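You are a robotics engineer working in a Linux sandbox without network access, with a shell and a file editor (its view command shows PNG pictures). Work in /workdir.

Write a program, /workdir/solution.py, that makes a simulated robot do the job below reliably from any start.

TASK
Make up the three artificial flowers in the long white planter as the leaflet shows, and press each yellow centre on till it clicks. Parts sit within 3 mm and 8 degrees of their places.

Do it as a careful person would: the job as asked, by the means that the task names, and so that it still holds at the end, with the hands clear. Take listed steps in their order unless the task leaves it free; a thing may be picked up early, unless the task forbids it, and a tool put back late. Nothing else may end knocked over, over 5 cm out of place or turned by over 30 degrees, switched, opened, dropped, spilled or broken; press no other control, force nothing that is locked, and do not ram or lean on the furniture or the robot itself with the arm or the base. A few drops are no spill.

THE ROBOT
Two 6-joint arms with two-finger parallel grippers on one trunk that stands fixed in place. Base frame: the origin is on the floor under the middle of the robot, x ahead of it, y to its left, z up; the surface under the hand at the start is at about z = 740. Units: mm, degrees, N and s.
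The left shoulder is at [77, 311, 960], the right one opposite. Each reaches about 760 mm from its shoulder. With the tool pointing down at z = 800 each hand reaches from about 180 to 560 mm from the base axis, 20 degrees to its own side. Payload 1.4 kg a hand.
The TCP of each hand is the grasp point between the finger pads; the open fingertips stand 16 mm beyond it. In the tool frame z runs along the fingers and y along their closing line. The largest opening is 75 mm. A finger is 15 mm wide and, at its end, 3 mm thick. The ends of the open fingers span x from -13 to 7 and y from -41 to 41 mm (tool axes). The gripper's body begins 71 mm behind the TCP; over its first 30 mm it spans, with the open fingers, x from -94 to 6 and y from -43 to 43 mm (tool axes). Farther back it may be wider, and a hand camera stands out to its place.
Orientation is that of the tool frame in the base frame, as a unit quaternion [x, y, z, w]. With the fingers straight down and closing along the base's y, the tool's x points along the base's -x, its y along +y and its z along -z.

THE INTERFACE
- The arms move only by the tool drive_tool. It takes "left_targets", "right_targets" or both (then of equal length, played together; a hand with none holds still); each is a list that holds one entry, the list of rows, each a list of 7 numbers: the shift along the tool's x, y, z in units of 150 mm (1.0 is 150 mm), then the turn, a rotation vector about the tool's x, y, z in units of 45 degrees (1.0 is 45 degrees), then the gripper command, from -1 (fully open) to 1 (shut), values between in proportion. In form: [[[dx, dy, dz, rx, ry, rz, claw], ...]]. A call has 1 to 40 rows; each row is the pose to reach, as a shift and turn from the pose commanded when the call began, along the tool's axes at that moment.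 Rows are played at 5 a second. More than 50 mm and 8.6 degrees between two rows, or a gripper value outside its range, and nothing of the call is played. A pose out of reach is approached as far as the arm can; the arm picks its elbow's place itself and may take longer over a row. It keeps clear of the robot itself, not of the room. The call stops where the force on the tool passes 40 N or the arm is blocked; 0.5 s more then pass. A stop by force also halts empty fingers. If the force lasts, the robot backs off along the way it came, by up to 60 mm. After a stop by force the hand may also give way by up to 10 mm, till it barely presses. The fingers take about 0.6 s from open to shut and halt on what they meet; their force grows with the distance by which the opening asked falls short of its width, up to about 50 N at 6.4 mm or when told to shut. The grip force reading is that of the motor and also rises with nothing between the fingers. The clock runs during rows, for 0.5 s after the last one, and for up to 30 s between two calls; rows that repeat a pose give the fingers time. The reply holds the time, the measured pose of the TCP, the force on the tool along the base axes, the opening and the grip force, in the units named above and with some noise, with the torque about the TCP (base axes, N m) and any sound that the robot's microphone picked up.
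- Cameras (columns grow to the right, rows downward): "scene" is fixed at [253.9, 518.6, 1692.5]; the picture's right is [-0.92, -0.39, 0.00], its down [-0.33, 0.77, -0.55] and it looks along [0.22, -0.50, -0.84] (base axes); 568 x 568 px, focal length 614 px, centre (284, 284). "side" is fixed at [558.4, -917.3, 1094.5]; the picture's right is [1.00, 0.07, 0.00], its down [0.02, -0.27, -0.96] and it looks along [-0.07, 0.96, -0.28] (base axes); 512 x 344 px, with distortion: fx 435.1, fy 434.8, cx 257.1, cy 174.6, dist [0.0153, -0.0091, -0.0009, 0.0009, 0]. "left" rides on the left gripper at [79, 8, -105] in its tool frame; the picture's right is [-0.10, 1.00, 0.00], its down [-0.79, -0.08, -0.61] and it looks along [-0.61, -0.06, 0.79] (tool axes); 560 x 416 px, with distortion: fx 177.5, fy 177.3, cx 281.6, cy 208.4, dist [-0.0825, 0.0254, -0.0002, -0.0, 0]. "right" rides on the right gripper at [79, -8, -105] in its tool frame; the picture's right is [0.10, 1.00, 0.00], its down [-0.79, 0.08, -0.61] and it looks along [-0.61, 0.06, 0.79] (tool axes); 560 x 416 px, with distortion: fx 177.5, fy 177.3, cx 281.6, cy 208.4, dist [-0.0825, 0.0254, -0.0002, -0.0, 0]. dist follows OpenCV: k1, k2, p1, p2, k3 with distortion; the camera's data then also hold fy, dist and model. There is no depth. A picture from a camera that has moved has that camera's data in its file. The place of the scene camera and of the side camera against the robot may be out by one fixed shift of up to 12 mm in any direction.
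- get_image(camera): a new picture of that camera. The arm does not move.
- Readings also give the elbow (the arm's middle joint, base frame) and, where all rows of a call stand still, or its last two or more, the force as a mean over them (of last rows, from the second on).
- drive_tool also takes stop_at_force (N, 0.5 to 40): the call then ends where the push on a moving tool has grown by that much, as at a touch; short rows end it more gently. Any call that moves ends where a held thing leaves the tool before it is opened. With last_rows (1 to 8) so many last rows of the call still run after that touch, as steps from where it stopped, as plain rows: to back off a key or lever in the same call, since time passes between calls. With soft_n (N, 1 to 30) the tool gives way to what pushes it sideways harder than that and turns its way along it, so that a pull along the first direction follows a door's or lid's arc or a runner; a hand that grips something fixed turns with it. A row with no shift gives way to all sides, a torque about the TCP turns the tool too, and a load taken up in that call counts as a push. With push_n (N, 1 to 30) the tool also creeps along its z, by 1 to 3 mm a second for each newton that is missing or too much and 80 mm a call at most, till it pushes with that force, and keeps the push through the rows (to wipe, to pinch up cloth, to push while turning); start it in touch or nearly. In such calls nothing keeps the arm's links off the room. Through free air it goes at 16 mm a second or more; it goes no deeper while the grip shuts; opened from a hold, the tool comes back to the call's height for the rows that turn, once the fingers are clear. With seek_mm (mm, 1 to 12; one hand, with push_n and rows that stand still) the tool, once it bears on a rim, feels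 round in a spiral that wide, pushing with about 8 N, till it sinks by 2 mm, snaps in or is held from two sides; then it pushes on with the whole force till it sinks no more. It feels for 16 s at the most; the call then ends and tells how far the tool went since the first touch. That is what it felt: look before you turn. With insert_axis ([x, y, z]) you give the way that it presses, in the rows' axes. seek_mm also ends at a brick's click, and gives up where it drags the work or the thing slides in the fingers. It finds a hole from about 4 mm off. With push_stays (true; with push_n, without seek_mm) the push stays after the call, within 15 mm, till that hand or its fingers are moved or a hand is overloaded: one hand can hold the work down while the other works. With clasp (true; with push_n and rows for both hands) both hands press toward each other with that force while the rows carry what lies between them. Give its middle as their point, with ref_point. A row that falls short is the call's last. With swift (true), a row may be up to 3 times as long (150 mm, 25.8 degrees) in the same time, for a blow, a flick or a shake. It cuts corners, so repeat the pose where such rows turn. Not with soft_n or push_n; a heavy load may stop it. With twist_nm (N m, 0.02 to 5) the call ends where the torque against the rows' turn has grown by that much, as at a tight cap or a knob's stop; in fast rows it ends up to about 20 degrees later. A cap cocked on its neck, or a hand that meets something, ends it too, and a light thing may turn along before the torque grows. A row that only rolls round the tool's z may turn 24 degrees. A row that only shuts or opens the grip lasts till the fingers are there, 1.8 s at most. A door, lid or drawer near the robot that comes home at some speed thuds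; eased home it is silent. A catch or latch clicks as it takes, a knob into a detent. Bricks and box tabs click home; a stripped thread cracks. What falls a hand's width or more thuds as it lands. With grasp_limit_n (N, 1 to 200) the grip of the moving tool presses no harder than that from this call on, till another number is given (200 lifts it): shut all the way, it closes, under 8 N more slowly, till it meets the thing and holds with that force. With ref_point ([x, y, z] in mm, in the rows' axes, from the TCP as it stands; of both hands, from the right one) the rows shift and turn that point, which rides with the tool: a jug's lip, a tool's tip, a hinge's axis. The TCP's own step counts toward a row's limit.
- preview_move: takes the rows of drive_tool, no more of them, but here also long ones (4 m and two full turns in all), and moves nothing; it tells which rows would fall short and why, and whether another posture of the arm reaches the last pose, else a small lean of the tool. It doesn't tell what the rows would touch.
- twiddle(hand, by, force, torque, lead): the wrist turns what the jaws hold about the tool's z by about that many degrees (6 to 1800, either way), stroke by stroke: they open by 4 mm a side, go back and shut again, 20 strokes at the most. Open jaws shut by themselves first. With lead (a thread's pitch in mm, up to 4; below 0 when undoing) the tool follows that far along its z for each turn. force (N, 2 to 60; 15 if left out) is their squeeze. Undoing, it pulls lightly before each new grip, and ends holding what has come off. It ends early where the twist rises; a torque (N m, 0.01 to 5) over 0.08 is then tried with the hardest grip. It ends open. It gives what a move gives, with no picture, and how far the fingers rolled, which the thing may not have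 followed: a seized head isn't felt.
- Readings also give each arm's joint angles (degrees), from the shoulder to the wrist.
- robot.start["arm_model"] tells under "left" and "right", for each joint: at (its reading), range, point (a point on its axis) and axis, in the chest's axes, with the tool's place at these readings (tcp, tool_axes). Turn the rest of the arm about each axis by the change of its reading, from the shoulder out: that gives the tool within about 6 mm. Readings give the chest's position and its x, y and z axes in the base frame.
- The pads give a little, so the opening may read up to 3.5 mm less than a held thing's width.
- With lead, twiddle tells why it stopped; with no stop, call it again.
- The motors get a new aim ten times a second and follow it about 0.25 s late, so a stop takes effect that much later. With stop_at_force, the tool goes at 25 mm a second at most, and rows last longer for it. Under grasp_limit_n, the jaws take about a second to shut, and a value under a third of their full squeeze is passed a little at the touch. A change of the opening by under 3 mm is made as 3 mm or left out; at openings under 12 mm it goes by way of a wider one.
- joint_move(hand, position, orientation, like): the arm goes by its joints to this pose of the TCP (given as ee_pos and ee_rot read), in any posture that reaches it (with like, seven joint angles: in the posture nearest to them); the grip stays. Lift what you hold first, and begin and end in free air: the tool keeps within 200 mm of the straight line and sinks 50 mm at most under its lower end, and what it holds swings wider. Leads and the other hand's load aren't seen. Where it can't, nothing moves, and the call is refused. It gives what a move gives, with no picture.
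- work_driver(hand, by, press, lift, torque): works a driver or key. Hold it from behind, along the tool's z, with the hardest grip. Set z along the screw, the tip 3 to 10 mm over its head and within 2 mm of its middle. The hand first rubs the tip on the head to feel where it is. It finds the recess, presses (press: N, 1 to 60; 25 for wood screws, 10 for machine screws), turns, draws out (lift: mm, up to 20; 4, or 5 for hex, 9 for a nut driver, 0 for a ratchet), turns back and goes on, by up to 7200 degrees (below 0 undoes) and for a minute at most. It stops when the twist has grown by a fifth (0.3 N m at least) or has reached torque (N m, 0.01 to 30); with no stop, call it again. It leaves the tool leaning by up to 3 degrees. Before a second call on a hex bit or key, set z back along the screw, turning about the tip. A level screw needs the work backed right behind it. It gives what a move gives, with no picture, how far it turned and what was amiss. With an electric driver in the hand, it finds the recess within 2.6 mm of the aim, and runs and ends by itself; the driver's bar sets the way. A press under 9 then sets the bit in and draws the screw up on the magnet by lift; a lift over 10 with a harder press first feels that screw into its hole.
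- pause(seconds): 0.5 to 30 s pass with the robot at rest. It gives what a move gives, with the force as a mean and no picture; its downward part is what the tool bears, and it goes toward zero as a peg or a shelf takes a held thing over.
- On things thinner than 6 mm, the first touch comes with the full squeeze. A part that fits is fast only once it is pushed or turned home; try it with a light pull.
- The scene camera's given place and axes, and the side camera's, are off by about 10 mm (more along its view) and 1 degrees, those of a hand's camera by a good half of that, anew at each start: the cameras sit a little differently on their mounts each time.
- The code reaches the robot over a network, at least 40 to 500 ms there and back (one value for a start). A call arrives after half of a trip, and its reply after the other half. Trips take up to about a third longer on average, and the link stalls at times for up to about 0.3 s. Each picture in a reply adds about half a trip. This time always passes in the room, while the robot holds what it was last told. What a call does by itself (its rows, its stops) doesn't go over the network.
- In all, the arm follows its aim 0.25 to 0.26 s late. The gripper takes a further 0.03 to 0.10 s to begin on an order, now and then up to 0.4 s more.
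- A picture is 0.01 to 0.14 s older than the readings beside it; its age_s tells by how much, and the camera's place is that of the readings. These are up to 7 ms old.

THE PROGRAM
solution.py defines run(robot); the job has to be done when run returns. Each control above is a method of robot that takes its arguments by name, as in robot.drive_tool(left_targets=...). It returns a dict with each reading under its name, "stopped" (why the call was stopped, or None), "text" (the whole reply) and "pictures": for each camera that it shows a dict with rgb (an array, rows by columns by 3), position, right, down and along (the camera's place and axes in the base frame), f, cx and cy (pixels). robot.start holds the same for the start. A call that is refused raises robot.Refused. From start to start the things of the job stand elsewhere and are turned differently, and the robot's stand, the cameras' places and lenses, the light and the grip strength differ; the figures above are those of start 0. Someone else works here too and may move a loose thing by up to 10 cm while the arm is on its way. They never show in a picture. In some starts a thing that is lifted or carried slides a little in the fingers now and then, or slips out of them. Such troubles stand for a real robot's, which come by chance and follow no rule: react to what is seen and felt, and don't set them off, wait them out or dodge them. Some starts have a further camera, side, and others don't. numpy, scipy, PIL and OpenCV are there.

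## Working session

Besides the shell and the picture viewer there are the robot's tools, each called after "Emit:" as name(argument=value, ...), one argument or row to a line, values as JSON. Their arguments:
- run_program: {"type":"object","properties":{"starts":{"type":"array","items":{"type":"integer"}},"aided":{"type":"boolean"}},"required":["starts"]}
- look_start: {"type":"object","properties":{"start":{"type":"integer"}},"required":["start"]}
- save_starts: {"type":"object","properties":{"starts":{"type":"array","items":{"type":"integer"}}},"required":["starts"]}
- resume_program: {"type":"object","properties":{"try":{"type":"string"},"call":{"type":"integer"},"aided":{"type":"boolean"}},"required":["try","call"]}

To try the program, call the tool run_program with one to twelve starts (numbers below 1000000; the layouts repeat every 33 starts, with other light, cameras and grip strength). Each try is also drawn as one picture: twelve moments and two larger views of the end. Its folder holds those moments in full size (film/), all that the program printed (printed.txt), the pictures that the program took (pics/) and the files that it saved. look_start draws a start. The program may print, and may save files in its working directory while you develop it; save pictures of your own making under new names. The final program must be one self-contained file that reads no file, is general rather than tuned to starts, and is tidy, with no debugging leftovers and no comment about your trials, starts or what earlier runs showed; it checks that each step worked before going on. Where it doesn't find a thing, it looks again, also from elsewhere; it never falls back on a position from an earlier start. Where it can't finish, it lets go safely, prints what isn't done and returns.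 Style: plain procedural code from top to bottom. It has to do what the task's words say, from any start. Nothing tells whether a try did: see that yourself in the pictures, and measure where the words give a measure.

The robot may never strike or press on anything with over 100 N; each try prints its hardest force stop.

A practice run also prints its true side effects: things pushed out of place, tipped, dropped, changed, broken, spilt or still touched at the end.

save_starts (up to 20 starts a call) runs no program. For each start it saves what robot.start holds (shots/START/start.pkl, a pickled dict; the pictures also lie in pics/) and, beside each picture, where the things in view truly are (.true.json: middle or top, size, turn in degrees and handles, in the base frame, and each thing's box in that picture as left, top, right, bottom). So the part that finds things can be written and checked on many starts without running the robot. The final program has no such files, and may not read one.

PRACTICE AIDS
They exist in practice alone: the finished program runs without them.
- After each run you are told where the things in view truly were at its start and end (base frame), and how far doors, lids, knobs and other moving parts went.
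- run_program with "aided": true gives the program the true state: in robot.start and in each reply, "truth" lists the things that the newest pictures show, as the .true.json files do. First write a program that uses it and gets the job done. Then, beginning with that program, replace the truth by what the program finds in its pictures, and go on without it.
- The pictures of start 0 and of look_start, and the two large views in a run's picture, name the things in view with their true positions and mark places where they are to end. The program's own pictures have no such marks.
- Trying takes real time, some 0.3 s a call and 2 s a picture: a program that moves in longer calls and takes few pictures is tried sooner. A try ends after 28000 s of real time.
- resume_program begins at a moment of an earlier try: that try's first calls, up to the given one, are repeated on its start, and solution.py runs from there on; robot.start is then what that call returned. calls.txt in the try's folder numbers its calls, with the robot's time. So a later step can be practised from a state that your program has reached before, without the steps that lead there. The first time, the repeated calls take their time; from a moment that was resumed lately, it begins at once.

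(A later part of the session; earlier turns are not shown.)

```bash
cd /workdir && cat src/a0_head.py src/a_geom.py src/c0_const.py src/b_see.py src/d_move.py src/e_look.py
```

```text
"""Makes up the three artificial flowers: stems, leaf collars, large rings, small rings, centres.

One hand carries a part while the other hand's camera watches from the side. The two views tell how far
the part is from its place; small joint moves take that out, and a dip of the shoulder sets it on.
Lengths are in mm and angles in degrees. Flower k is 0 at the robot's right, 1 in the middle, 2 at its left.
"""
import cv2
import numpy as np
from scipy.ndimage import gaussian_filter1d, map_coordinates, minimum_filter1d
from scipy.spatial.transform import Rotation

UP = np.array([0.0, 0.0, 1.0])
DRIVEN = [0, 1, 3, 4, 5, 6]          # the six real joints among the seven readings


# ---------------------------------------------------------------- geometry

def unit(v):
    return v / np.linalg.norm(v, axis=-1, keepdims=True)


def turn(vector):
    """Rotation matrix of a rotation vector in degrees."""
    return cv2.Rodrigues(np.radians(np.asarray(vector, float)))[0]


def turn_of(matrix):
    return np.degrees(Rotation.from_matrix(matrix).as_rotvec())


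def along(yaw):
    return np.array([np.cos(np.radians(yaw)), np.sin(np.radians(yaw)), 0.0])


def bearing(v):
    return np.degrees(np.arctan2(v[1], v[0]))


def wrap(angle, period=360.0):
    return (angle + period / 2) % period - period / 2


def attitude(heading, pitch):
    """Tool axes with level jaws, the fingers raised by pitch from straight down."""
    return turn([0, 0, heading]) @ turn([0, -pitch, 0]) @ np.diag([-1.0, 1.0, -1.0])


def placed(pose, points):
    """Points of a thing that stands at pose (x, y, yaw), in the base frame."""
    return np.asarray(points, float) @ turn([0, 0, pose[2]]).T + [pose[0], pose[1], 0.0]


def forward(arm, q):
    """Tool position, tool axes, and the Jacobians (per degree) of position and turn."""
    model = arm["model"]
    rot, shift, points, axes = np.eye(3), arm["chest"].copy(), [], []
    for angle, i in zip(q, DRIVEN):
        axis, point = unit(np.array(model["axis"][i])), np.array(model["point"][i])
        points.append(rot @ point + shift)
        axes.append(rot @ axis)
        step = turn(axis * (angle - model["at"][i]))
        shift = shift + rot @ (point - step @ point)
        rot = rot @ step
    tcp = rot @ model["tcp"] + shift
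    axes = np.array(axes)
    return tcp, rot @ arm["tool_axes"], np.radians(np.cross(axes, tcp - np.array(points))).T, axes.T


def inverse(arm, tcp, axes, q):
    """Joint angles near q for a tool pose, and by how much they miss it."""
    q = np.array(q, float)
    for _ in range(60):
        at, rot, jp, jr = forward(arm, q)
        miss = np.r_[tcp - at, 3.0 * turn_of(axes @ rot.T)]
        if np.linalg.norm(miss) < 0.003:
            break
        jac = np.vstack([jp, 3.0 * jr])
        step = np.linalg.solve(jac.T @ jac + 0.005 * np.eye(6), jac.T @ miss)
        q = np.clip(q + step * min(1.0, 12.0 / np.abs(step).max()), *arm["limits"].T)
    return q, np.linalg.norm(miss)


# ---------------------------------------------------------------- pictures

def make_view(picture):
    rgb = picture["rgb"].astype(np.float32)
    fy = picture.get("fy", picture["f"])
    return {"rgb": rgb, "soft": cv2.GaussianBlur(rgb, (0, 0), 0.8),
            "f": np.array([picture["f"], fy]), "c": np.array([picture["cx"], picture["cy"]]),
            "dist": np.array(picture.get("dist", np.zeros(5)), float),
            "at": np.array(picture["position"], float),
            "axes": np.array([picture["right"], picture["down"], picture["along"]], float).T}


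def project(view, points):
    """Pixels of base-frame points; points behind or far beside the camera land outside."""
    local = (np.asarray(points, float) - view["at"]) @ view["axes"]
    depth = np.maximum(local[..., 2], 1.0)
    x, y = local[..., 0] / depth, local[..., 1] / depth
    k1, k2, p1, p2, k3 = view["dist"]
    r2 = np.minimum(x * x + y * y, 9.0)
    gain = 1 + r2 * (k1 + r2 * (k2 + r2 * k3))
    u = x * gain + 2 * p1 * x * y + p2 * (r2 + 2 * x * x)
    v = y * gain + 2 * p2 * x * y + p1 * (r2 + 2 * y * y)
    pixels = np.stack([u, v], -1) * view["f"] + view["c"]
    return np.where(local[..., 2:] > 1.0, pixels, -1e4)


def rays(view, pixels):
    """Unit directions, in the base frame, through pixels."""
    (fx, fy), (cx, cy) = view["f"], view["c"]
    matrix = np.array([[fx, 0, cx], [0, fy, cy], [0, 0, 1.0]])
    flat = cv2.undistortPointsIter(np.asarray(pixels, float).reshape(-1, 1, 2), matrix, view["dist"],
                                   None, None, (cv2.TERM_CRITERIA_COUNT, 25, 0))[:, 0]
    out = unit(np.c_[flat, np.ones(len(flat))] @ view["axes"].T)
    return out.reshape(np.shape(pixels)[:-1] + (3,))


def on_level(view, pixels, z):
    way = rays(view, pixels)
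    return view["at"] + way * ((z - view["at"][2]) / way[..., 2:])


def in_picture(view, pixels, margin=3):
    height, width = view["rgb"].shape[:2]
    return ((pixels >= margin) & (pixels <= [width - 1 - margin, height - 1 - margin])).all(-1)


def sample(image, pixels):
    where = [pixels[..., 1], pixels[..., 0]]
    if image.ndim == 2:
        return map_coordinates(image, where, order=1, mode="nearest")
    return np.stack([map_coordinates(image[..., k], where, order=1, mode="nearest")
                     for k in range(image.shape[2])], -1)


def ramp(x, low, high):
    return np.clip((x - low) / (high - low), 0.0, 1.0)


# ---------------------------------------------------------------- the things and the robot

TABLE_Z, RIM_Z, FOAM_Z, CRUISE_Z = 740.0, 801.0, 797.0, 975.0
FOOT_Z = 744.0                                        # the foot of a stem that stands in its board
THINGS = {
    "planter": {"half": [98.0, 28.6], "rim": [102.2, 32.15], "top": FOAM_Z, "colour": "green",
                "yaw": -90, "side": (-350, 300), "shows": 0.42},
    "stem board": {"half": [100.0, 105.0], "top": 762.0, "colour": "wood", "yaw": 0, "side": (0, 650), "shows": 0.42},
    "ring board": {"half": [85.0, 105.0], "top": 748.0, "colour": "wood", "yaw": 0, "side": (-650, -30), "shows": 0.3},
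}
SPACING = 70.0                                        # between the holes of the planter and the pegs of a board
SUNK = [43.5, 23.5, 43.5]                             # depths of the planter's holes, from right to left
LEAVES = [90.0, 35.0, 90.0]                           # the leaflet's angles between leaves and planter
BEAD, NECK, STEM = 78.0, 125.0, 151.0                 # heights on a stem: its bead, the start of its pin, its tip
BAR, PIN = 7.0, 3.0                                   # thickness of a stem and of its pin
HUB, LIP = 5.7, 1.5                                   # radius of a ring's hub, and how far it stands out below
WIDEST = 56.0                                         # a large ring that is held narrower has rolled in the fingers

# x: the row on the board; ahead: how far the fingertips reach past the part's middle;
# stub: how far the part hangs below them; opening, width and free: the jaws before, while and after they hold it;
# stages: the mark on the stem, the gap above it and the tolerance to align to, the dip past it and its least;
# seat: the heights on the stem and the half width within which the fitted part shows, and its least area there
STALK = {"name": "stem", "board": "stem board", "x": 60.0, "grip": 848.0, "pitch": 55,
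         "opening": 37.5, "width": 5.6, "free": 25, "squeeze": 200, "seat": (90, 150, 12, 100)}
COLLAR = {"name": "leaf collar", "board": "stem board", "x": -10.0, "ahead": -1.0, "stub": 5.6,
          "pitch": 55, "opening": 30, "width": 12.5, "free": 21.5, "squeeze": 25, "seat": (75, 110, 40, 100),
          "stages": [(STEM - 13, 24, 0.8, 2, -6), (NECK, 10, 0.45, 12, 5)], "shape": (13.0, 3.5, "leafy")}
CENTRE = {"name": "centre", "board": "stem board", "x": -78.0, "ahead": -1.2, "stub": 8.4,
          "pitch": 55, "opening": 30, "width": 10.9, "free": 15, "squeeze": 200, "seat": (146, 166, 10, 30),
          "stages": [(STEM, 10, 0.35, 10, 3.5)], "shape": (12.0, 5.0, "golden")}
LARGE = {"name": "large ring", "board": "ring board", "x": 40.0, "ahead": 1.0, "stub": 4.8,
         "pitch": 45, "opening": 66, "width": 55.4, "free": 64.4, "squeeze": 25, "seat": (122, 145, 30, 200),
         "stages": [(STEM, 13, 0.45, 13, 5)], "heading": 127, "pink": -1, "onto": 23.0, "petals": 7}
SMALL = {"name": "small ring", "board": "ring board", "x": -45.0, "ahead": 1.0, "stub": 4.3,
         "pitch": 45, "opening": 52, "width": 37.6, "free": 52, "squeeze": 25, "seat": (145, 168, 20, 50),
         "stages": [(STEM, 13, 0.45, 8.5, 4.5)], "heading": 120, "pink": 1, "onto": 6.5, "petals": 6}

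ASIDE = (0, 7, -7)                                    # degrees round the stem, for one look after another
CORNER = np.array([6.0, 0.0, 16.0])                   # the fingertips' lowest corner, in tool axes
BAND = np.array([0.45, 1.7, 1.1, 1.2, 0.9, 0.8])      # degrees by which friction lets a joint trail
SAG = np.array([0.0, 0.3, 0.15, 0.1, 0.0, 0.0])       # degrees by which a joint rests past its command
LEAD = np.array([BAND - SAG, -BAND - SAG])            # degrees by which a command has to lead, up and down
STIFFNESS = np.array([80.0, 80, 80, 10, 10, 10])      # N m a radian
SHOULDER = np.eye(6)[1]

# An arm's state: what its readings miss, where its camera sits and where the things stand.
OFFSET, DRIFT, MOUNT, LEAN = slice(0, 6), slice(6, 12), slice(12, 15), slice(15, 18)
POSE = {"planter": slice(18, 21), "stem board": slice(21, 24), "ring board": slice(24, 27)}
SPREAD = np.r_[0.1, 1.5, 1.5, 3, 2, 3, [0.35] * 6, 7, 5, 8, 0.5, 0.5, 0.5, [25, 25, 8] * 3]


class Unfinished(Exception):
    """The job can't go on."""




def balance(view, white):
    """Takes the camera's colour cast out and adds how green, wooden and so on each pixel is."""
    for key in ("rgb", "soft"):
        view[key] = view[key] * (white.mean() / white).astype(np.float32)
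    r, g, b = np.moveaxis(view["soft"], -1, 0)
    warm = (r - b) / (r + 8)
    view["green"] = ramp((g - np.maximum(r, b)) / (g + 8), 0.05, 0.16)
    view["pink"] = ramp((r - g) / (r + 8), 0.3, 0.42) * ramp((b - g) / (r + 8), 0.0, 0.08)
    view["wood"] = (ramp(warm, 0.12, 0.22) * ramp((r - g) / (r + 8), 0.03, 0.1) * ramp(r, 35, 55)
                    * ramp((g - b) / (g + 8), 0.03, 0.1) * ramp((g - b) / (g + 8), 0.62, 0.52))


def golden(colour):
    """How much a colour is like the yellow of the centres."""
    r, g, b = np.moveaxis(colour, -1, 0)
    return ramp((g - b) / (g + 8), 0.35, 0.6) * ramp((r - g) / (r + 8), -0.05, 0.03)


def outline(kind, pose, eye):
    """Points round a thing's coloured face as seen from eye, with their outward directions."""
    thing = THINGS[kind]
    eye = turn([0, 0, -pose[2]]) @ (eye - [pose[0], pose[1], 0.0])
    sides = [(0, 1), (1, 1), (0, -1), (1, -1)]
    reach, level = [], []
    for axis, sign in sides:
        half, z = thing["half"][axis], thing["top"]
        if kind == "planter":
            rim = thing["rim"][axis]
            half = min(half, rim + (rim - sign * eye[axis]) * (RIM_Z - z) / max(eye[2] - RIM_Z, 5.0))
        elif sign * eye[axis] > half:
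            z = TABLE_Z
        reach.append(half)
        level.append(z)
    points, outward = [], []
    for k, (axis, sign) in enumerate(sides):
        low, high = -reach[3 - axis] + 5, reach[1 - axis] - 5
        side = np.zeros((max(int((high - low) / 4), 2), 3))
        side[:, axis], side[:, 2] = sign * reach[k], level[k]
        side[:, 1 - axis] = np.linspace(low, high, len(side))
        points.append(side)
        outward.append(np.tile(sign * np.eye(3)[axis], (len(side), 1)))
    return np.vstack(points), np.vstack(outward)


def peak(values, allowed=True):
    """Index, with its fraction, and height of the highest allowed value in each row."""
    k = np.clip(np.where(allowed, values, -np.inf).argmax(1), 1, values.shape[1] - 2)
    a, b, c = (values[np.arange(len(k)), k + d] for d in (-1, 0, 1))
    return k + np.clip(0.5 * (a - c) / np.minimum(a - 2 * b + c, -1e-6), -1, 1), b


def find_outline(view, kind, pose, reach):
    """Where the outline's points really are in the picture: (points, pixels, normals)."""
    points, outward = outline(kind, pose, view["at"])
    pixels = project(view, placed(pose, points))
    tangent = unit(project(view, placed(pose, points + np.cross(UP, outward))) - pixels + 1e-9)
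    normal = np.c_[tangent[:, 1], -tangent[:, 0]]
    normal *= np.sign(((project(view, placed(pose, points + outward)) - pixels) * normal).sum(1))[:, None]
    steps = np.arange(-reach - 2, reach + 2.01, 0.5)
    line = pixels[:, None] + steps[:, None] * normal[:, None]
    colour = sample(view[THINGS[kind]["colour"]], line)
    blue = sample(view["soft"][..., 2], line)
    inside, outside = slice(0, -8), slice(8, None)
    fits = colour[:, inside] * (1 - colour[:, outside]) * ramp(blue[:, outside] / (blue[:, inside] + 5), 1.1, 1.4)
    rise = blue[:, 5:-3] - blue[:, 3:-5]
    if reach > 4:
        fits *= fits[:, ::-1].cumsum(1)[:, ::-1] < 9
    index, strength = peak(rise * (gaussian_filter1d(fits, 1.5, axis=1) if reach > 3 else fits.max(1)[:, None]))
    found = pixels + (index * 0.5 - reach)[:, None] * normal
    good = (strength > 4) & (fits.max(1) > 0.4) & in_picture(view, found, 5) & (index > 0.5) & (index < 4 * reach - 0.5)
    return points[good], (found - 0.24 * normal)[good], normal[good], int(in_picture(view, pixels, 5).sum())


def search(view, kind):
    """Best match (x, y, yaw) of a thing's coloured face anywhere on the table, and its score."""
    def spread(values, mask):
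        return cv2.filter2D(values, -1, (mask / mask.sum()).astype(np.float32), borderType=cv2.BORDER_CONSTANT)

    thing, cell = THINGS[kind], 4.0
    xs, ys = np.arange(250, 860, cell), np.arange(*thing["side"], cell)
    grid = np.stack([*np.meshgrid(xs, ys, indexing="ij"), np.full((len(xs), len(ys)), thing["top"])], -1)
    pixels = project(view, grid)
    seen = in_picture(view, pixels)
    value = (sample(view[thing["colour"]], pixels) * seen).astype(np.float32)
    offsets = np.stack(np.meshgrid(*[np.arange(-44, 45) * cell] * 2, indexing="ij"), -1)
    best = (-1.0, None)
    for yaw in np.arange(-45, 46, 5.0) + thing["yaw"]:
        beyond = (np.abs(offsets @ turn([0, 0, yaw])[:2, :2]) - thing["half"]).max(-1)
        face, band = beyond < 0, (beyond > 4) & (beyond < 28)
        score = spread(value, face) - spread(value, band) - 0.6 * spread(seen - value, face)
        i, j = np.unravel_index(score.argmax(), score.shape)
        if score[i, j] > best[0]:
            best = (score[i, j], np.array([xs[i], ys[j], yaw]))
    return best[1], best[0]


# ---------------------------------------------------------------- moving an arm

def read(arm, reply):
    """Takes an arm's readings from a reply."""
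    hand = arm["hand"]
    axes = Rotation.from_quat(reply[hand + "_ee_rot"]).as_matrix()
    rough = np.array(reply[hand + "_joint angles"], float)[DRIVEN]
    arm["q"] = inverse(arm, np.array(reply[hand + "_ee_pos"], float), axes, rough)[0]
    arm["width"] = reply[hand + "_width"]
    arm["force"] = np.array(reply[hand + "_ft_force"], float)


def make_arm(robot, hand):
    model = robot.start["arm_model"][hand]
    arm = {"robot": robot, "hand": hand, "model": model, "side": 1 if hand == "left" else -1,
           "chest": np.array(robot.start["chest position"], float),
           "tool_axes": Rotation.from_matrix(np.array(model["tool_axes"]).T).as_matrix(),
           "limits": np.array([model["range"][i] for i in DRIVEN], float), "claw": -1.0,
           "lead": LEAD.copy(), "kick": np.zeros((2, 6))}
    read(arm, robot.start)
    arm["command"] = arm["q"].copy()
    view, (tcp, axes) = make_view(robot.start["pictures"][hand]), forward(arm, arm["q"])[:2]
    arm["eye"] = (view["at"] - tcp) @ axes
    arm["eye_axes"] = Rotation.from_matrix(axes.T @ view["axes"]).as_matrix()
    arm["state"], arm["cov"], arm["found"] = np.zeros(len(SPREAD)), np.diag(SPREAD ** 2), set()
    return arm


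def play(arm, commands, **options):
    """Sends joint commands as rows; steps that are too long for one row are split."""
    poses = [forward(arm, arm["command"])[:2]]
    steps, stride = [arm["command"]], 3 if options.get("swift") else 1
    for command in commands:
        at, axes = forward(arm, command)[:2]
        length = max(np.linalg.norm(at - poses[-1][0]) / 46, np.linalg.norm(turn_of(axes @ poses[-1][1].T)) / 8)
        count = int(length / stride) + 1
        for q in np.linspace(steps[-1], command, count + 1)[1:]:
            steps.append(q)
            poses.append(forward(arm, q)[:2])
    for first in range(0, len(steps) - 1, 40):
        origin, frame = poses[first]
        rows = [[*map(float, (at - origin) @ frame / 150), *map(float, turn_of(frame.T @ axes) / 45), arm["claw"]]
                for at, axes in poses[first + 1:first + 41]]
        reply = arm["robot"].drive_tool(**{arm["hand"] + "_targets": [rows]}, **options)
        read(arm, reply)
        arm["command"] = steps[first + len(rows)]
        if reply["stopped"]:
            anchor(arm, arm["q"] - SAG)
            break
    return reply


def anchor(arm, q):
    """Sets the command anew, in absolute terms."""
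    at, axes = forward(arm, q)[:2]
    reply = arm["robot"].joint_move(hand=arm["hand"], position=at.tolist(),
                                    orientation=Rotation.from_matrix(axes).as_quat().tolist(),
                                    like=np.insert(q, 2, 0.0).tolist())
    read(arm, reply)
    arm["command"] = np.array(q, float)
    return reply


# ---------------------------------------------------------------- knowing where things are

def tool_of(arm, q=None, state=None):
    """True position and axes of the tool at joint readings q."""
    q, state = arm["q"] if q is None else q, arm["state"] if state is None else state
    return forward(arm, q + state[OFFSET] + state[DRIFT])[:2]


def aimed(arm, view, state=None):
    """The view with the camera where the arm's state puts it."""
    state = arm["state"] if state is None else state
    tcp, axes = tool_of(arm, view["q"], state)
    return dict(view, tcp=tcp, tool=axes, at=tcp + axes @ (arm["eye"] + state[MOUNT]),
                axes=axes @ turn(state[LEAN]) @ arm["eye_axes"])


def photo(arm):
    view = make_view(arm["robot"].get_image(camera=arm["hand"])["pictures"][arm["hand"]])
    axes = view["axes"] @ arm["eye_axes"].T
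    view["q"] = inverse(arm, view["at"] - axes @ arm["eye"], axes, arm["q"])[0]
    if "white" in arm:
        balance(view, arm["white"])
    return aimed(arm, view)


def improve(prior, cov, state, misses, noise, outlier):
    """A few robust Gauss-Newton steps on an arm's state; returns it with its covariance."""
    known = np.linalg.inv(cov)
    for _ in range(3):
        miss = misses(state)
        jac = np.array([(misses(state + step) - miss) / 0.01 for step in 0.01 * np.eye(len(state))]).T
        weight = 1 / (1 + (miss / outlier) ** 2) / noise ** 2
        normal = known + jac.T @ (jac * weight[:, None])
        state = state - np.linalg.solve(normal, known @ (state - prior) + jac.T @ (weight * miss))
    return state, np.linalg.inv(normal)


def loosen(cov, part, spread):
    """The covariance with one part of the state taken as unknown again."""
    cov = cov.copy()
    cov[part, :], cov[:, part] = 0.0, 0.0
    cov[part, part] = np.diag(np.square(spread))
    return cov


def fit_outline(arm, view, kind, prior, cov, reaches):
    """The arm's state fitted to a thing's outline, and the share of that outline that agrees."""
    state = prior
    for reach in reaches:
        points, found, normal, total = find_outline(aimed(arm, view, state), kind, state[POSE[kind]], reach)
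        if len(points) < 25:
            return prior, cov, 0.0

        def misses(x):
            return ((project(aimed(arm, view, x), placed(x[POSE[kind]], points)) - found) * normal).sum(1)

        state, fitted = improve(prior, cov, state, misses, *[max(reach / 3, 0.7)] * 2)
    return state, fitted, (np.abs(misses(state)) < 0.9).sum() / total


def locate(arm, view, kind):
    """Finds a thing in a view, near its last place or else anywhere; tells whether it did."""
    prior, cov = arm["state"].copy(), loosen(arm["cov"], DRIFT, SPREAD[DRIFT])
    prior[DRIFT], part, share = 0.0, POSE[kind], 0.0
    if kind in arm["found"]:
        cov[part, part] += np.diag([4.0, 4.0, 1.0]) ** 2
        state, fitted, share = fit_outline(arm, view, kind, prior, cov, (12, 7, 4, 2))
    if share < 0.75:
        prior[part], score = search(aimed(arm, view, prior), kind)
        cov = loosen(cov, part, SPREAD[part])
        prior[part] = fit_outline(arm, view, kind, prior, cov, (24, 16, 12))[0][part]
        prior[part.stop - 1] = THINGS[kind]["yaw"] + wrap(prior[part.stop - 1] - THINGS[kind]["yaw"], 90)
        again = fit_outline(arm, view, kind, prior, cov, (20, 12, 7, 4, 2))
        if score > 0.12 and again[2] > share + 0.1:
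            state, fitted, share = again
    if share < THINGS[kind]["shows"]:
        return False
    arm["state"], arm["cov"] = state, fitted
    arm["found"].add(kind)
    arm["share"] = share  # DEV
    return True


def find_fingertips(view):
    """Pixels of the two fingertips, which have to stand out against the bare table."""
    soft = view["soft"]
    grey = soft.mean(2)
    cx, cy = np.round(view["c"]).astype(int)
    body = np.median(grey[-50:-5, cx - 15:cx + 15])
    bright = np.percentile(grey[cy - 90:cy, cx - 90:cx + 90], 80)
    dark = (grey < body + 0.3 * (bright - body)) & (soft.max(2) - soft.min(2) < 0.3 * grey + 3)
    dark[:cy - 60], dark[:, :cx - 110], dark[:, cx + 110:] = False, False, False
    labels = cv2.connectedComponents(cv2.morphologyEx(dark.astype(np.uint8), cv2.MORPH_OPEN, np.ones((3, 3))))[1]
    hand = labels == np.bincount(labels[-50:-5, cx - 15:cx + 15].ravel(), minlength=2)[1:].argmax() + 1
    ys, xs = np.nonzero(hand)
    tips = []
    for side in (xs < cx, xs >= cx):
        if not side.any():
            return None
        y = ys[side].min()
        x = int(xs[side][ys[side] <= y + 1].mean())
        rows, columns = np.arange(y + 2, y + 12), np.arange(x - 14, x + 15)
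        patch = grey[rows][:, columns]
        weight = ramp(patch, np.percentile(patch, 75) * 0.8, np.percentile(patch, 75) * 0.55)
        middle = np.polyfit(rows, (weight * columns).sum(1) / (weight.sum(1) + 1e-6), 1)
        down = np.arange(y + 4, y - 7, -0.25)
        profile = sample(grey, np.c_[np.polyval(middle, down), down])
        half = (profile[0] + np.median(profile[-8:])) / 2
        k = max(np.argmax(profile > half), 1)
        row = np.interp(half, profile[k - 1:k + 1], down[k - 1:k + 1])
        tips.append([np.polyval(middle, row), row])
    return np.array(tips)


def fit_mount(arm, view, found):
    """Tells the camera's true place on the hand from the pixels of the open fingertips."""
    tips = np.array([[5.0, side * (arm["width"] + 3.5) / 2, 16.0] for side in (-1, 1)])

    def misses(x):
        seen = aimed(arm, view, x)
        return (project(seen, seen["tcp"] + tips @ seen["tool"].T) - found).ravel()

    state, cov = improve(arm["state"], arm["cov"], arm["state"], misses, 0.5, np.inf)
    if np.abs(misses(state)).max() > 1.5 or np.abs(state[MOUNT]).max() > 30:
        return False
    arm["state"], arm["cov"] = state, cov
    return True
```

```bash
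cd /workdir && cat src/f_glide.py src/g_parts.py
```

```text
# ---------------------------------------------------------------- moving against the joints' friction

def solve(arm, tcp, axes, q):
    """The joint readings at which the tool truly has a pose, and by how much they miss it."""
    offset = arm["state"][OFFSET] + arm["state"][DRIFT]
    q, miss = inverse(arm, np.asarray(tcp, float), axes, q + offset)
    return q - offset, miss


def led(arm, q, way):
    """The command that brings joints to q when they move up (way 1), down (-1) or rest (0)."""
    up, down = arm["lead"]
    return q + (up + down) / 2 + way * (up - down) / 2


def follow(arm, path, free=True, **options):
    """Takes the joints through a list of readings and lets them rest; in free air it learns their friction."""
    steps = np.diff([arm["q"], *path], axis=0)
    way = np.clip(steps / 0.02, -1, 1) * (np.abs(steps).sum(0) > 0.15)
    commands = list(led(arm, path, way))
    reply = play(arm, commands + [commands[-1]] * 2 + [led(arm, path[-1], 0)], **options)
    if free and not reply["stopped"]:
        for side, sign in enumerate((1, -1)):
            sure = (way[-3:] * sign > 0.99).all(0) & (steps[-6:].sum(0) * sign > 1.0)
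            arm["lead"][side] += 0.3 * sure * np.clip(path[-1] - arm["q"], -0.6, 0.6)
        arm["lead"] = np.clip(arm["lead"], LEAD - 0.6, LEAD + 0.6)
    return reply


def line(arm, poses, speed):
    """Joint readings, a row apart, along straight lines through poses (tcp, axes)."""
    (at, now), path = tool_of(arm), [arm["q"]]
    for k, (tcp, axes) in enumerate(poses):
        twist = turn_of(axes @ now.T)
        count = int(np.ceil(max(np.linalg.norm(tcp - at), 4 * np.linalg.norm(twist), 0.1) / (speed * 0.2)))
        shares = np.arange(1, count + 1) / count
        if k == len(poses) - 1 and speed > 60:
            shares = np.r_[shares[:-1], 1 - 0.45 / count, 1 - 0.12 / count, 1]
        for share in shares:
            path.append(solve(arm, at + share * (tcp - at), turn(share * twist) @ now, path[-1])[0])
        at, now = np.asarray(tcp, float), axes
    return np.array(path[1:])


def glide(arm, *poses, speed=160.0, **options):
    return follow(arm, line(arm, poses, speed), **options)


def claw_for(opening):
    return float(1 - opening / 37.5)


def set_claw(arm, opening, **options):
    arm["claw"] = claw_for(opening)
    return play(arm, [arm["command"]] * 2, **options)


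def radial(arm, point):
    """The heading at which the wrist stays straight."""
    return bearing(np.asarray(point)[:2] - arm["model"]["point"][0][:2])


def levers(arm, point):
    """How far a point that rides with the tool goes for a degree of each joint."""
    tcp, _, shifts, turns = forward(arm, arm["q"] + arm["state"][OFFSET] + arm["state"][DRIFT])
    return shifts + np.radians(np.cross(turns.T, point - tcp)).T


def nudge(arm, step):
    """Moves joints by a fraction of a degree with one short pulse, which gets past their friction."""
    pulse = BAND + np.where(step > 0, *arm["kick"]) + 0.72 * np.sqrt(np.abs(step)) + 1.05 * np.abs(step)
    return play(arm, [led(arm, arm["q"], 0) + np.sign(step) * pulse, led(arm, arm["q"] + step, 0)])


def learn(arm, asked, left):
    """Makes later nudges stronger or weaker by what was left of the last one."""
    for side, sign in enumerate((1, -1)):
        arm["kick"][side] += (asked * sign > 0) * np.clip(0.7 * sign * (left - 0.15 * asked), -0.12, 0.11)
    arm["kick"] = np.clip(arm["kick"], -0.5, 0.5)


def shoulder_at(arm, angle, way):
    return np.where(SHOULDER, led(arm, angle, way), arm["command"])


def dip(arm, depth, speed=15.0):
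    """Lowers the tool by the shoulder alone, so that the other joints stay as they are."""
    lever, way = -levers(arm, corner(arm))[2, 1], np.sign(depth)
    angles = np.linspace(0, depth / lever, int(abs(depth) / speed / 0.2) + 2) + arm["q"][1]
    play(arm, [shoulder_at(arm, angle, way) for angle in (*angles, angles[-1])])
    short = (angles[-1] - arm["q"][1]) * way * lever
    if short > 2.5:
        play(arm, [shoulder_at(arm, angles[-1] + way * min(short, 7) / lever * share, way) for share in (0.5, 1, 1)])
    play(arm, [shoulder_at(arm, arm["q"][1], 0)])


def corner(arm):
    tcp, axes = tool_of(arm)
    return tcp + axes @ CORNER


def tips_at(point, heading, pitch):
    """The tool pose that has the fingertips' lowest corner at point."""
    axes = attitude(heading, pitch)
    return point - axes @ CORNER, axes


def eye_at(arm, point, heading, pitch):
    """The tool pose that has the hand's camera at point."""
    axes = attitude(heading, pitch)
    return point - axes @ (arm["eye"] + arm["state"][MOUNT]), axes


def lift(arm, height, speed=50.0):
    """Moves the tool straight up, or down, while it may be touching something."""
    tcp, axes = tool_of(arm)
    return glide(arm, (tcp + height * UP, axes), speed=speed, free=False)


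def travel(arm, pose):
    """Goes to a pose, over the tops of the flowers unless it is close by."""
    here = tool_of(arm)
    if np.linalg.norm((pose[0] - here[0])[:2]) < 40:
        return glide(arm, pose)
    high = [(np.r_[tcp[:2], CRUISE_Z], axes) for tcp, axes in (here, pose) if tcp[2] < CRUISE_Z - 5]
    return glide(arm, *high, pose)


def push(arm, force):
    """The command that makes the fingertips press straight down with that force where they are."""
    return led(arm, arm["q"], 0) - np.degrees(np.degrees(levers(arm, corner(arm))[2]) / 1000 * force / STIFFNESS)


# ---------------------------------------------------------------- seeing the parts

def sideways(view, point, axis=UP):
    """The direction square to an axis and to the line of sight; it points to the viewer's right."""
    return unit(np.cross(point - view["at"], axis))


def strip(view, foot, top, across, pitch=1.0):
    """The picture along a line from foot to top at these offsets across it, and where it is inside."""
    line = foot + np.arange(0, np.linalg.norm(top - foot) + 0.01, pitch)[:, None] * unit(top - foot)
    pixels = project(view, line[:, None] + across[:, None] * sideways(view, foot, top - foot))
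    return sample(view["soft"], pixels), in_picture(view, pixels)


def leafy(colour):
    """How much a colour is like the dark green of stems and collars."""
    r, g, b = np.moveaxis(colour, -1, 0)
    return np.maximum(ramp((g - b) / (g + 8), 0.08, 0.25) * ramp(g - r, 0, 5), ramp(g, 45, 25))


def find_stem(view, foot, up, spans, reach):
    """Foot and top of the stem near a line, told from these spans of its length, and how much shows."""
    step, top = 0.25, foot + STEM * up
    across = np.arange(-reach - 7, reach + 7.01, step)
    colour, seen = strip(view, foot, top, across)
    rows = np.concatenate([np.arange(*span) for span in spans])
    colour, seen, half = colour[rows], seen[rows], np.where(rows > NECK, PIN, BAR)[:, None] / 2
    edge = np.linalg.norm(np.gradient(np.sqrt(colour + 4), step, axis=1), axis=2) * seen
    index, spread = np.arange(len(rows))[:, None], np.maximum(half, 1.7)

    def at(values, offsets):
        return map_coordinates(values, np.broadcast_arrays(index, (offsets - across[0]) / step), order=1)

    bar = np.sqrt(at(edge, across - spread) * at(edge, across + spread))
    bar = np.tanh(bar / 0.8) * leafy(colour) * np.exp(-edge / (bar + 0.1))
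    terms = np.c_[(rows - rows.mean()) / 60, np.ones(len(rows))]
    slopes, middles = np.arange(-9, 9.1, 0.3), across[np.abs(across) <= reach]
    sums = np.array([at(bar, middles + terms[:, :1] * slope).sum(0) for slope in slopes]) / max(seen.mean(1).sum(), 30)
    i, j = np.unravel_index(sums.argmax(), sums.shape)
    fit = np.array([slopes[i], middles[j]])
    for window in (1.5, 1.0):
        sides, heights = [], []
        for sign in (-1, 1):
            near = np.abs(across - (terms @ fit)[:, None] - sign * spread) < window
            summit, height = peak(edge, near)
            sides.append(across[0] + summit * step)
            heights.append(height)
        middle = np.mean(sides, 0)
        weight = np.tanh(np.min(heights, 0)) * ramp(np.abs(sides[1] - sides[0] - 2 * spread[:, 0]), 1.6, 0.8)
        for scale in (0.6, 0.3, 0.3):
            miss = middle - terms @ fit
            trust = weight / (1 + (miss / scale) ** 2)
            fit = fit + np.linalg.solve(terms.T @ (terms * trust[:, None]) + 0.02 * np.eye(2), terms.T @ (trust * miss))
    ends = np.polyval(fit, (np.array([0, STEM]) - rows.mean()) / 60)
    return np.array([foot, top]) + ends[:, None] * sideways(view, foot, up), sums.max()


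def find_neck(view, stem, covered):
    """By how much the thick part of a stem ends higher than expected, and how clearly it shows."""
    up, step = unit(stem[1] - stem[0]), 0.25
    colour = strip(view, stem[0] + (NECK - 22) * up, stem[0] + (NECK + 12) * up, np.arange(-2.5, 2.6), step)[0]
    level = np.sqrt(colour + 4)
    unlike = np.linalg.norm(level - np.median(level[:48], 0), axis=2).mean(1)
    smooth = gaussian_filter1d(unlike, 1 / step)
    if covered:
        least = minimum_filter1d(smooth, 15, origin=-7, mode="nearest")
        return np.argmax(least > 2) * step - 22, least.max() - 2
    least = np.minimum.accumulate(smooth[::-1])[::-1]
    rise = gaussian_filter1d(unlike, 0.8 / step, order=1) / step
    index, strength = peak((rise * np.exp(-np.roll(least, 12) / 2))[None], np.arange(len(rise)) > 48)
    return index[0] * step - 22, strength[0]


def find_stub(view, point, slack, width, tall, hue):
    """Middle of an upright cylinder's lower end, at most slack beside point, and how well it matches."""
    step, reach = 0.25, 18
    across = np.arange(-reach, reach + 0.01, step)
    colour = strip(view, point - reach * UP, point + reach * UP, across, step)[0]
    level = np.sqrt(colour + 4)
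    slope = abs(point[2] - view["at"][2]) / np.linalg.norm((point - view["at"])[:2])
    x, z = np.meshgrid(*[np.arange(-36, 37) * step] * 2)
    end = z + slope * np.sqrt(np.maximum(width ** 2 / 4 - x * x, 0))
    inside = (np.abs(x) < width / 2 - 1) & (end > 1) & (z < tall)

    def mean(values, mask):
        return cv2.filter2D(values.astype(np.float32), -1, (mask / mask.sum()).astype(np.float32))

    rise, slant = np.gradient(level, step, axis=(0, 1))
    walls = [np.linalg.norm(mean(slant, (np.abs(x - sign * width / 2) < 0.3) & (z > 0.9) & (z < tall)), axis=2)
             for sign in (-1, 1)]
    floor = np.linalg.norm(mean(rise, (np.abs(end) < 0.3) & (np.abs(x) > 2.4) & (np.abs(x) < width / 2 - 1)), axis=2)
    score = np.cbrt(walls[0] * walls[1] * floor) * mean((leafy if hue == "leafy" else golden)(colour), inside) ** 2
    score[:24], score[-24:], score[:, np.abs(across) > slack] = 0, 0, 0
    i, j = np.unravel_index(score.argmax(), score.shape)
    near = np.abs(np.arange(len(across)) - j) < 5
    column = np.mean([peak(wall[i][None], near)[0][0] for wall in walls])
    return point + (column * step - reach) * sideways(view, point) + (i * step - reach) * UP, score[i, j]


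def find_leaf(view, base, yaw):
    """By how much a collar's near leaf is clearly seen to be turned from the bearing yaw."""
    def contrast(spin, rise):
        pixels = project(view, base + rise * UP + leaf @ turn((yaw + spin) * UP).T)
        normal = unit(np.gradient(pixels, axis=0))[:, ::-1] * [1, -1]
        normal *= 2 * np.sign(((pixels - pixels.mean(0)) * normal).sum())
        return np.tanh(2 * (sample(blue, pixels + normal) - sample(blue, pixels - normal))).mean()

    rim, spins = np.radians(np.arange(-110, 111, 10)), np.arange(-45, 46)
    leaf = np.c_[22.3 + 20 * np.cos(rim), 10 * np.sin(rim), 13.3 + 5 * np.cos(rim)]
    blue = np.log(view["soft"][..., 2] + 6)
    scores = np.array([max(contrast(spin, rise) for rise in range(-2, 3)) for spin in spins])
    DEV["leaf"] = (spins[scores.argmax()], scores.max(), scores.max() - scores[np.abs(spins) < 5].max())  # DEV
    return spins[scores.argmax()] * (scores.max() > scores[np.abs(spins) < 5].max() + 0.2)


def find_ring(view, point, opening):
    """How far to the right of point a ring stands between the open fingers, told from its mirror symmetry."""
    step = 0.3
    across = np.arange(-opening / 2, opening / 2 + 0.01, step)
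    colour = strip(view, point - 5 * UP, point + 8 * UP, across, step)[0]
    slant = np.tanh(np.gradient(np.sqrt(colour + 4), step, axis=1) / 0.3)
    mirrored = -np.fft.irfft(np.fft.rfft(slant, 2 * len(across), axis=1) ** 2, axis=1).sum((0, 2))
    offsets = across[0] + np.arange(len(mirrored)) * step / 2
    return across[0] + peak(mirrored[None], np.abs(offsets) < 7)[0][0] * step / 2


def underside(slope, step):
    """Radius, bearing and height of the points of a ring that show round its bore from below."""
    x, z, y = np.meshgrid(*[np.arange(-14, 14.01, step)] * 2, np.arange(-20, 20, 0.2))
    radius = np.hypot(x, y)
    solid = z + slope * y > (radius > HUB) * (LIP + 1.1 * (radius - HUB))
    first = solid.argmax(2)[..., None]
    radius, y, z = (np.take_along_axis(values, first, 2)[..., 0] for values in (radius, y, z))
    return np.where(solid.any(2), radius, 99), np.degrees(np.arctan2(y, x[..., 0])), z + slope * y


def find_bore(view, point, petals):
    """Middle of a ring's bore seen from below near point, and how well it matches."""
    def blurred(image, width, height=None):
        return cv2.GaussianBlur(image.astype(np.float32), (0, 0), sigmaX=width / step, sigmaY=(height or width) / step)

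    def dark_marks(image):
        marks = cv2.morphologyEx(image, cv2.MORPH_BLACKHAT, cv2.getStructuringElement(cv2.MORPH_ELLIPSE, (13, 13)))
        return marks - blurred(marks, 1.1)

    step, reach, period = 0.4, 30.0, 360 / petals
    span = np.arange(-reach, reach + 0.01, step)
    colour = strip(view, point - reach * UP, point + reach * UP, span, step)[0].astype(np.float32)
    marks = dark_marks(np.sqrt(colour.mean(2)))
    radius, angle, height = underside((point[2] - view["at"][2]) / np.linalg.norm((point - view["at"])[:2]), step)
    scores = []
    for petal in np.arange(6) * period / 6:
        cleft = period / 2 - np.abs(wrap(angle - petal, period)) < 0.18 * period * ramp(radius, 10, HUB)
        shade = np.where(radius > 16, 0.35, np.where(height < 0.15, radius < 2.4, 0.3 + 0.7 * (cleft | (height < LIP))))
        scores.append(cv2.matchTemplate(marks, dark_marks(blurred(1 - shade, 0.9)), cv2.TM_CCOEFF_NORMED,
                                        mask=(radius < 12).astype(np.float32)))
    scores = np.nan_to_num(scores, posinf=0.0).max(0)
    i, j = np.add(np.unravel_index(scores.argmax(), scores.shape), len(radius) // 2)
    dark, index = -blurred(np.sqrt(colour[..., 1]), 0.8, 0.3), np.arange(len(span))
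    row = peak(dark[None, :, j], np.abs(index - i) < 3)[0][0]
    column = peak(dark[None, round(row)], np.abs(index - j) < 4)[0][0]
    return point + (column * step - reach) * sideways(view, point) + (row * step - reach) * UP, scores.max()


def find_petals(view, bore, petals):
    """The bearing of a ring's petals, told from the clefts between them on the near side of its bore."""
    angles = np.radians(bearing(view["at"] - bore) + np.linspace(-360, 360, 61) / petals)
    radius, angle = np.meshgrid(np.arange(7, 10, 0.3), angles, indexing="ij")
    points = bore + np.stack([radius * np.cos(angle), radius * np.sin(angle), LIP + (radius - HUB) / 2], -1)
    grey = np.log(sample(view["rgb"].mean(2), project(view, points)) + 4)
    return np.degrees(np.angle((grey * np.hanning(61) * np.exp(1j * petals * angle)).mean())) / petals


def find_hole(view, hole):
    """Middle of the dark hole near a point on the foam, or None."""
    span = np.arange(-9, 9.1, 0.4)
    grid = hole + np.stack([*np.meshgrid(span, span), np.zeros((len(span),) * 2)], -1)
    pixels = project(view, grid)
    green, seen = sample(view["soft"][..., 1], pixels), in_picture(view, pixels, 0)
    foam, darkest = np.percentile(green, 65), green.min()
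    weight = ramp(green, darkest + 0.35 * (foam - darkest) + 0.01, darkest + 0.1 * (foam - darkest)) * seen
    if darkest > 0.6 * foam or weight.sum() < 25:
        return None
    return (grid * weight[..., None]).sum((0, 1)) / weight.sum()


def cross(views, points):
    """Where on the plan two views' lines of sight through these points cross."""
    ways = np.array([sideways(view, point) for view, point in zip(views, points)])
    return np.linalg.solve(ways[:, :2], (ways * points).sum(1))


def height_at(view, point, place):
    """Height at which the line of sight through point passes a place on the plan."""
    way = point - view["at"]
    return view["at"][2] + way[2] * np.linalg.norm(place - view["at"][:2]) / np.linalg.norm(way[:2])


def on_line(line, z):
    return line[0] + (line[1] - line[0]) * (z - line[0][2]) / (line[1][2] - line[0][2])


def carried(view, pose, into):
    """A view from a frame in which the planter stands at pose, in the frame where it stands at into."""
    spin = turn([0, 0, into[2] - pose[2]])
    return dict(view, at=spin @ (view["at"] - [*pose[:2], 0]) + [*into[:2], 0], axes=spin @ view["axes"])


def plumb(views, bars, z):
    """Where, at height z, the line runs that two views see as these bars."""
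    normals = np.array([unit(np.cross(bar[0] - view["at"], bar[1] - view["at"])) for view, bar in zip(views, bars)])
    offsets = np.array([normal @ view["at"] for normal, view in zip(normals, views)])
    return np.r_[np.linalg.solve(normals[:, :2], offsets - normals[:, 2] * z), z]


def find_bead(view, foot, top):
    """Height of the bead on the stem that runs from foot to top."""
    across = np.array([-8.0, -4.7, 4.7, 8.0])
    colour, seen = strip(view, foot, top, across)
    level = np.sqrt(colour + 4)
    step = np.minimum(*(np.linalg.norm(level[:, k] - level[:, k + 1], axis=1) for k in (0, 2))) * seen.all(1)
    dark = -level[:, 1:3, 1].mean(1)
    bump = gaussian_filter1d(dark, 1.5) - gaussian_filter1d(dark, 6.0)
    return foot[2] + unit(top - foot)[2] * peak((bump * np.tanh(step / 2))[None])[0][0]
```

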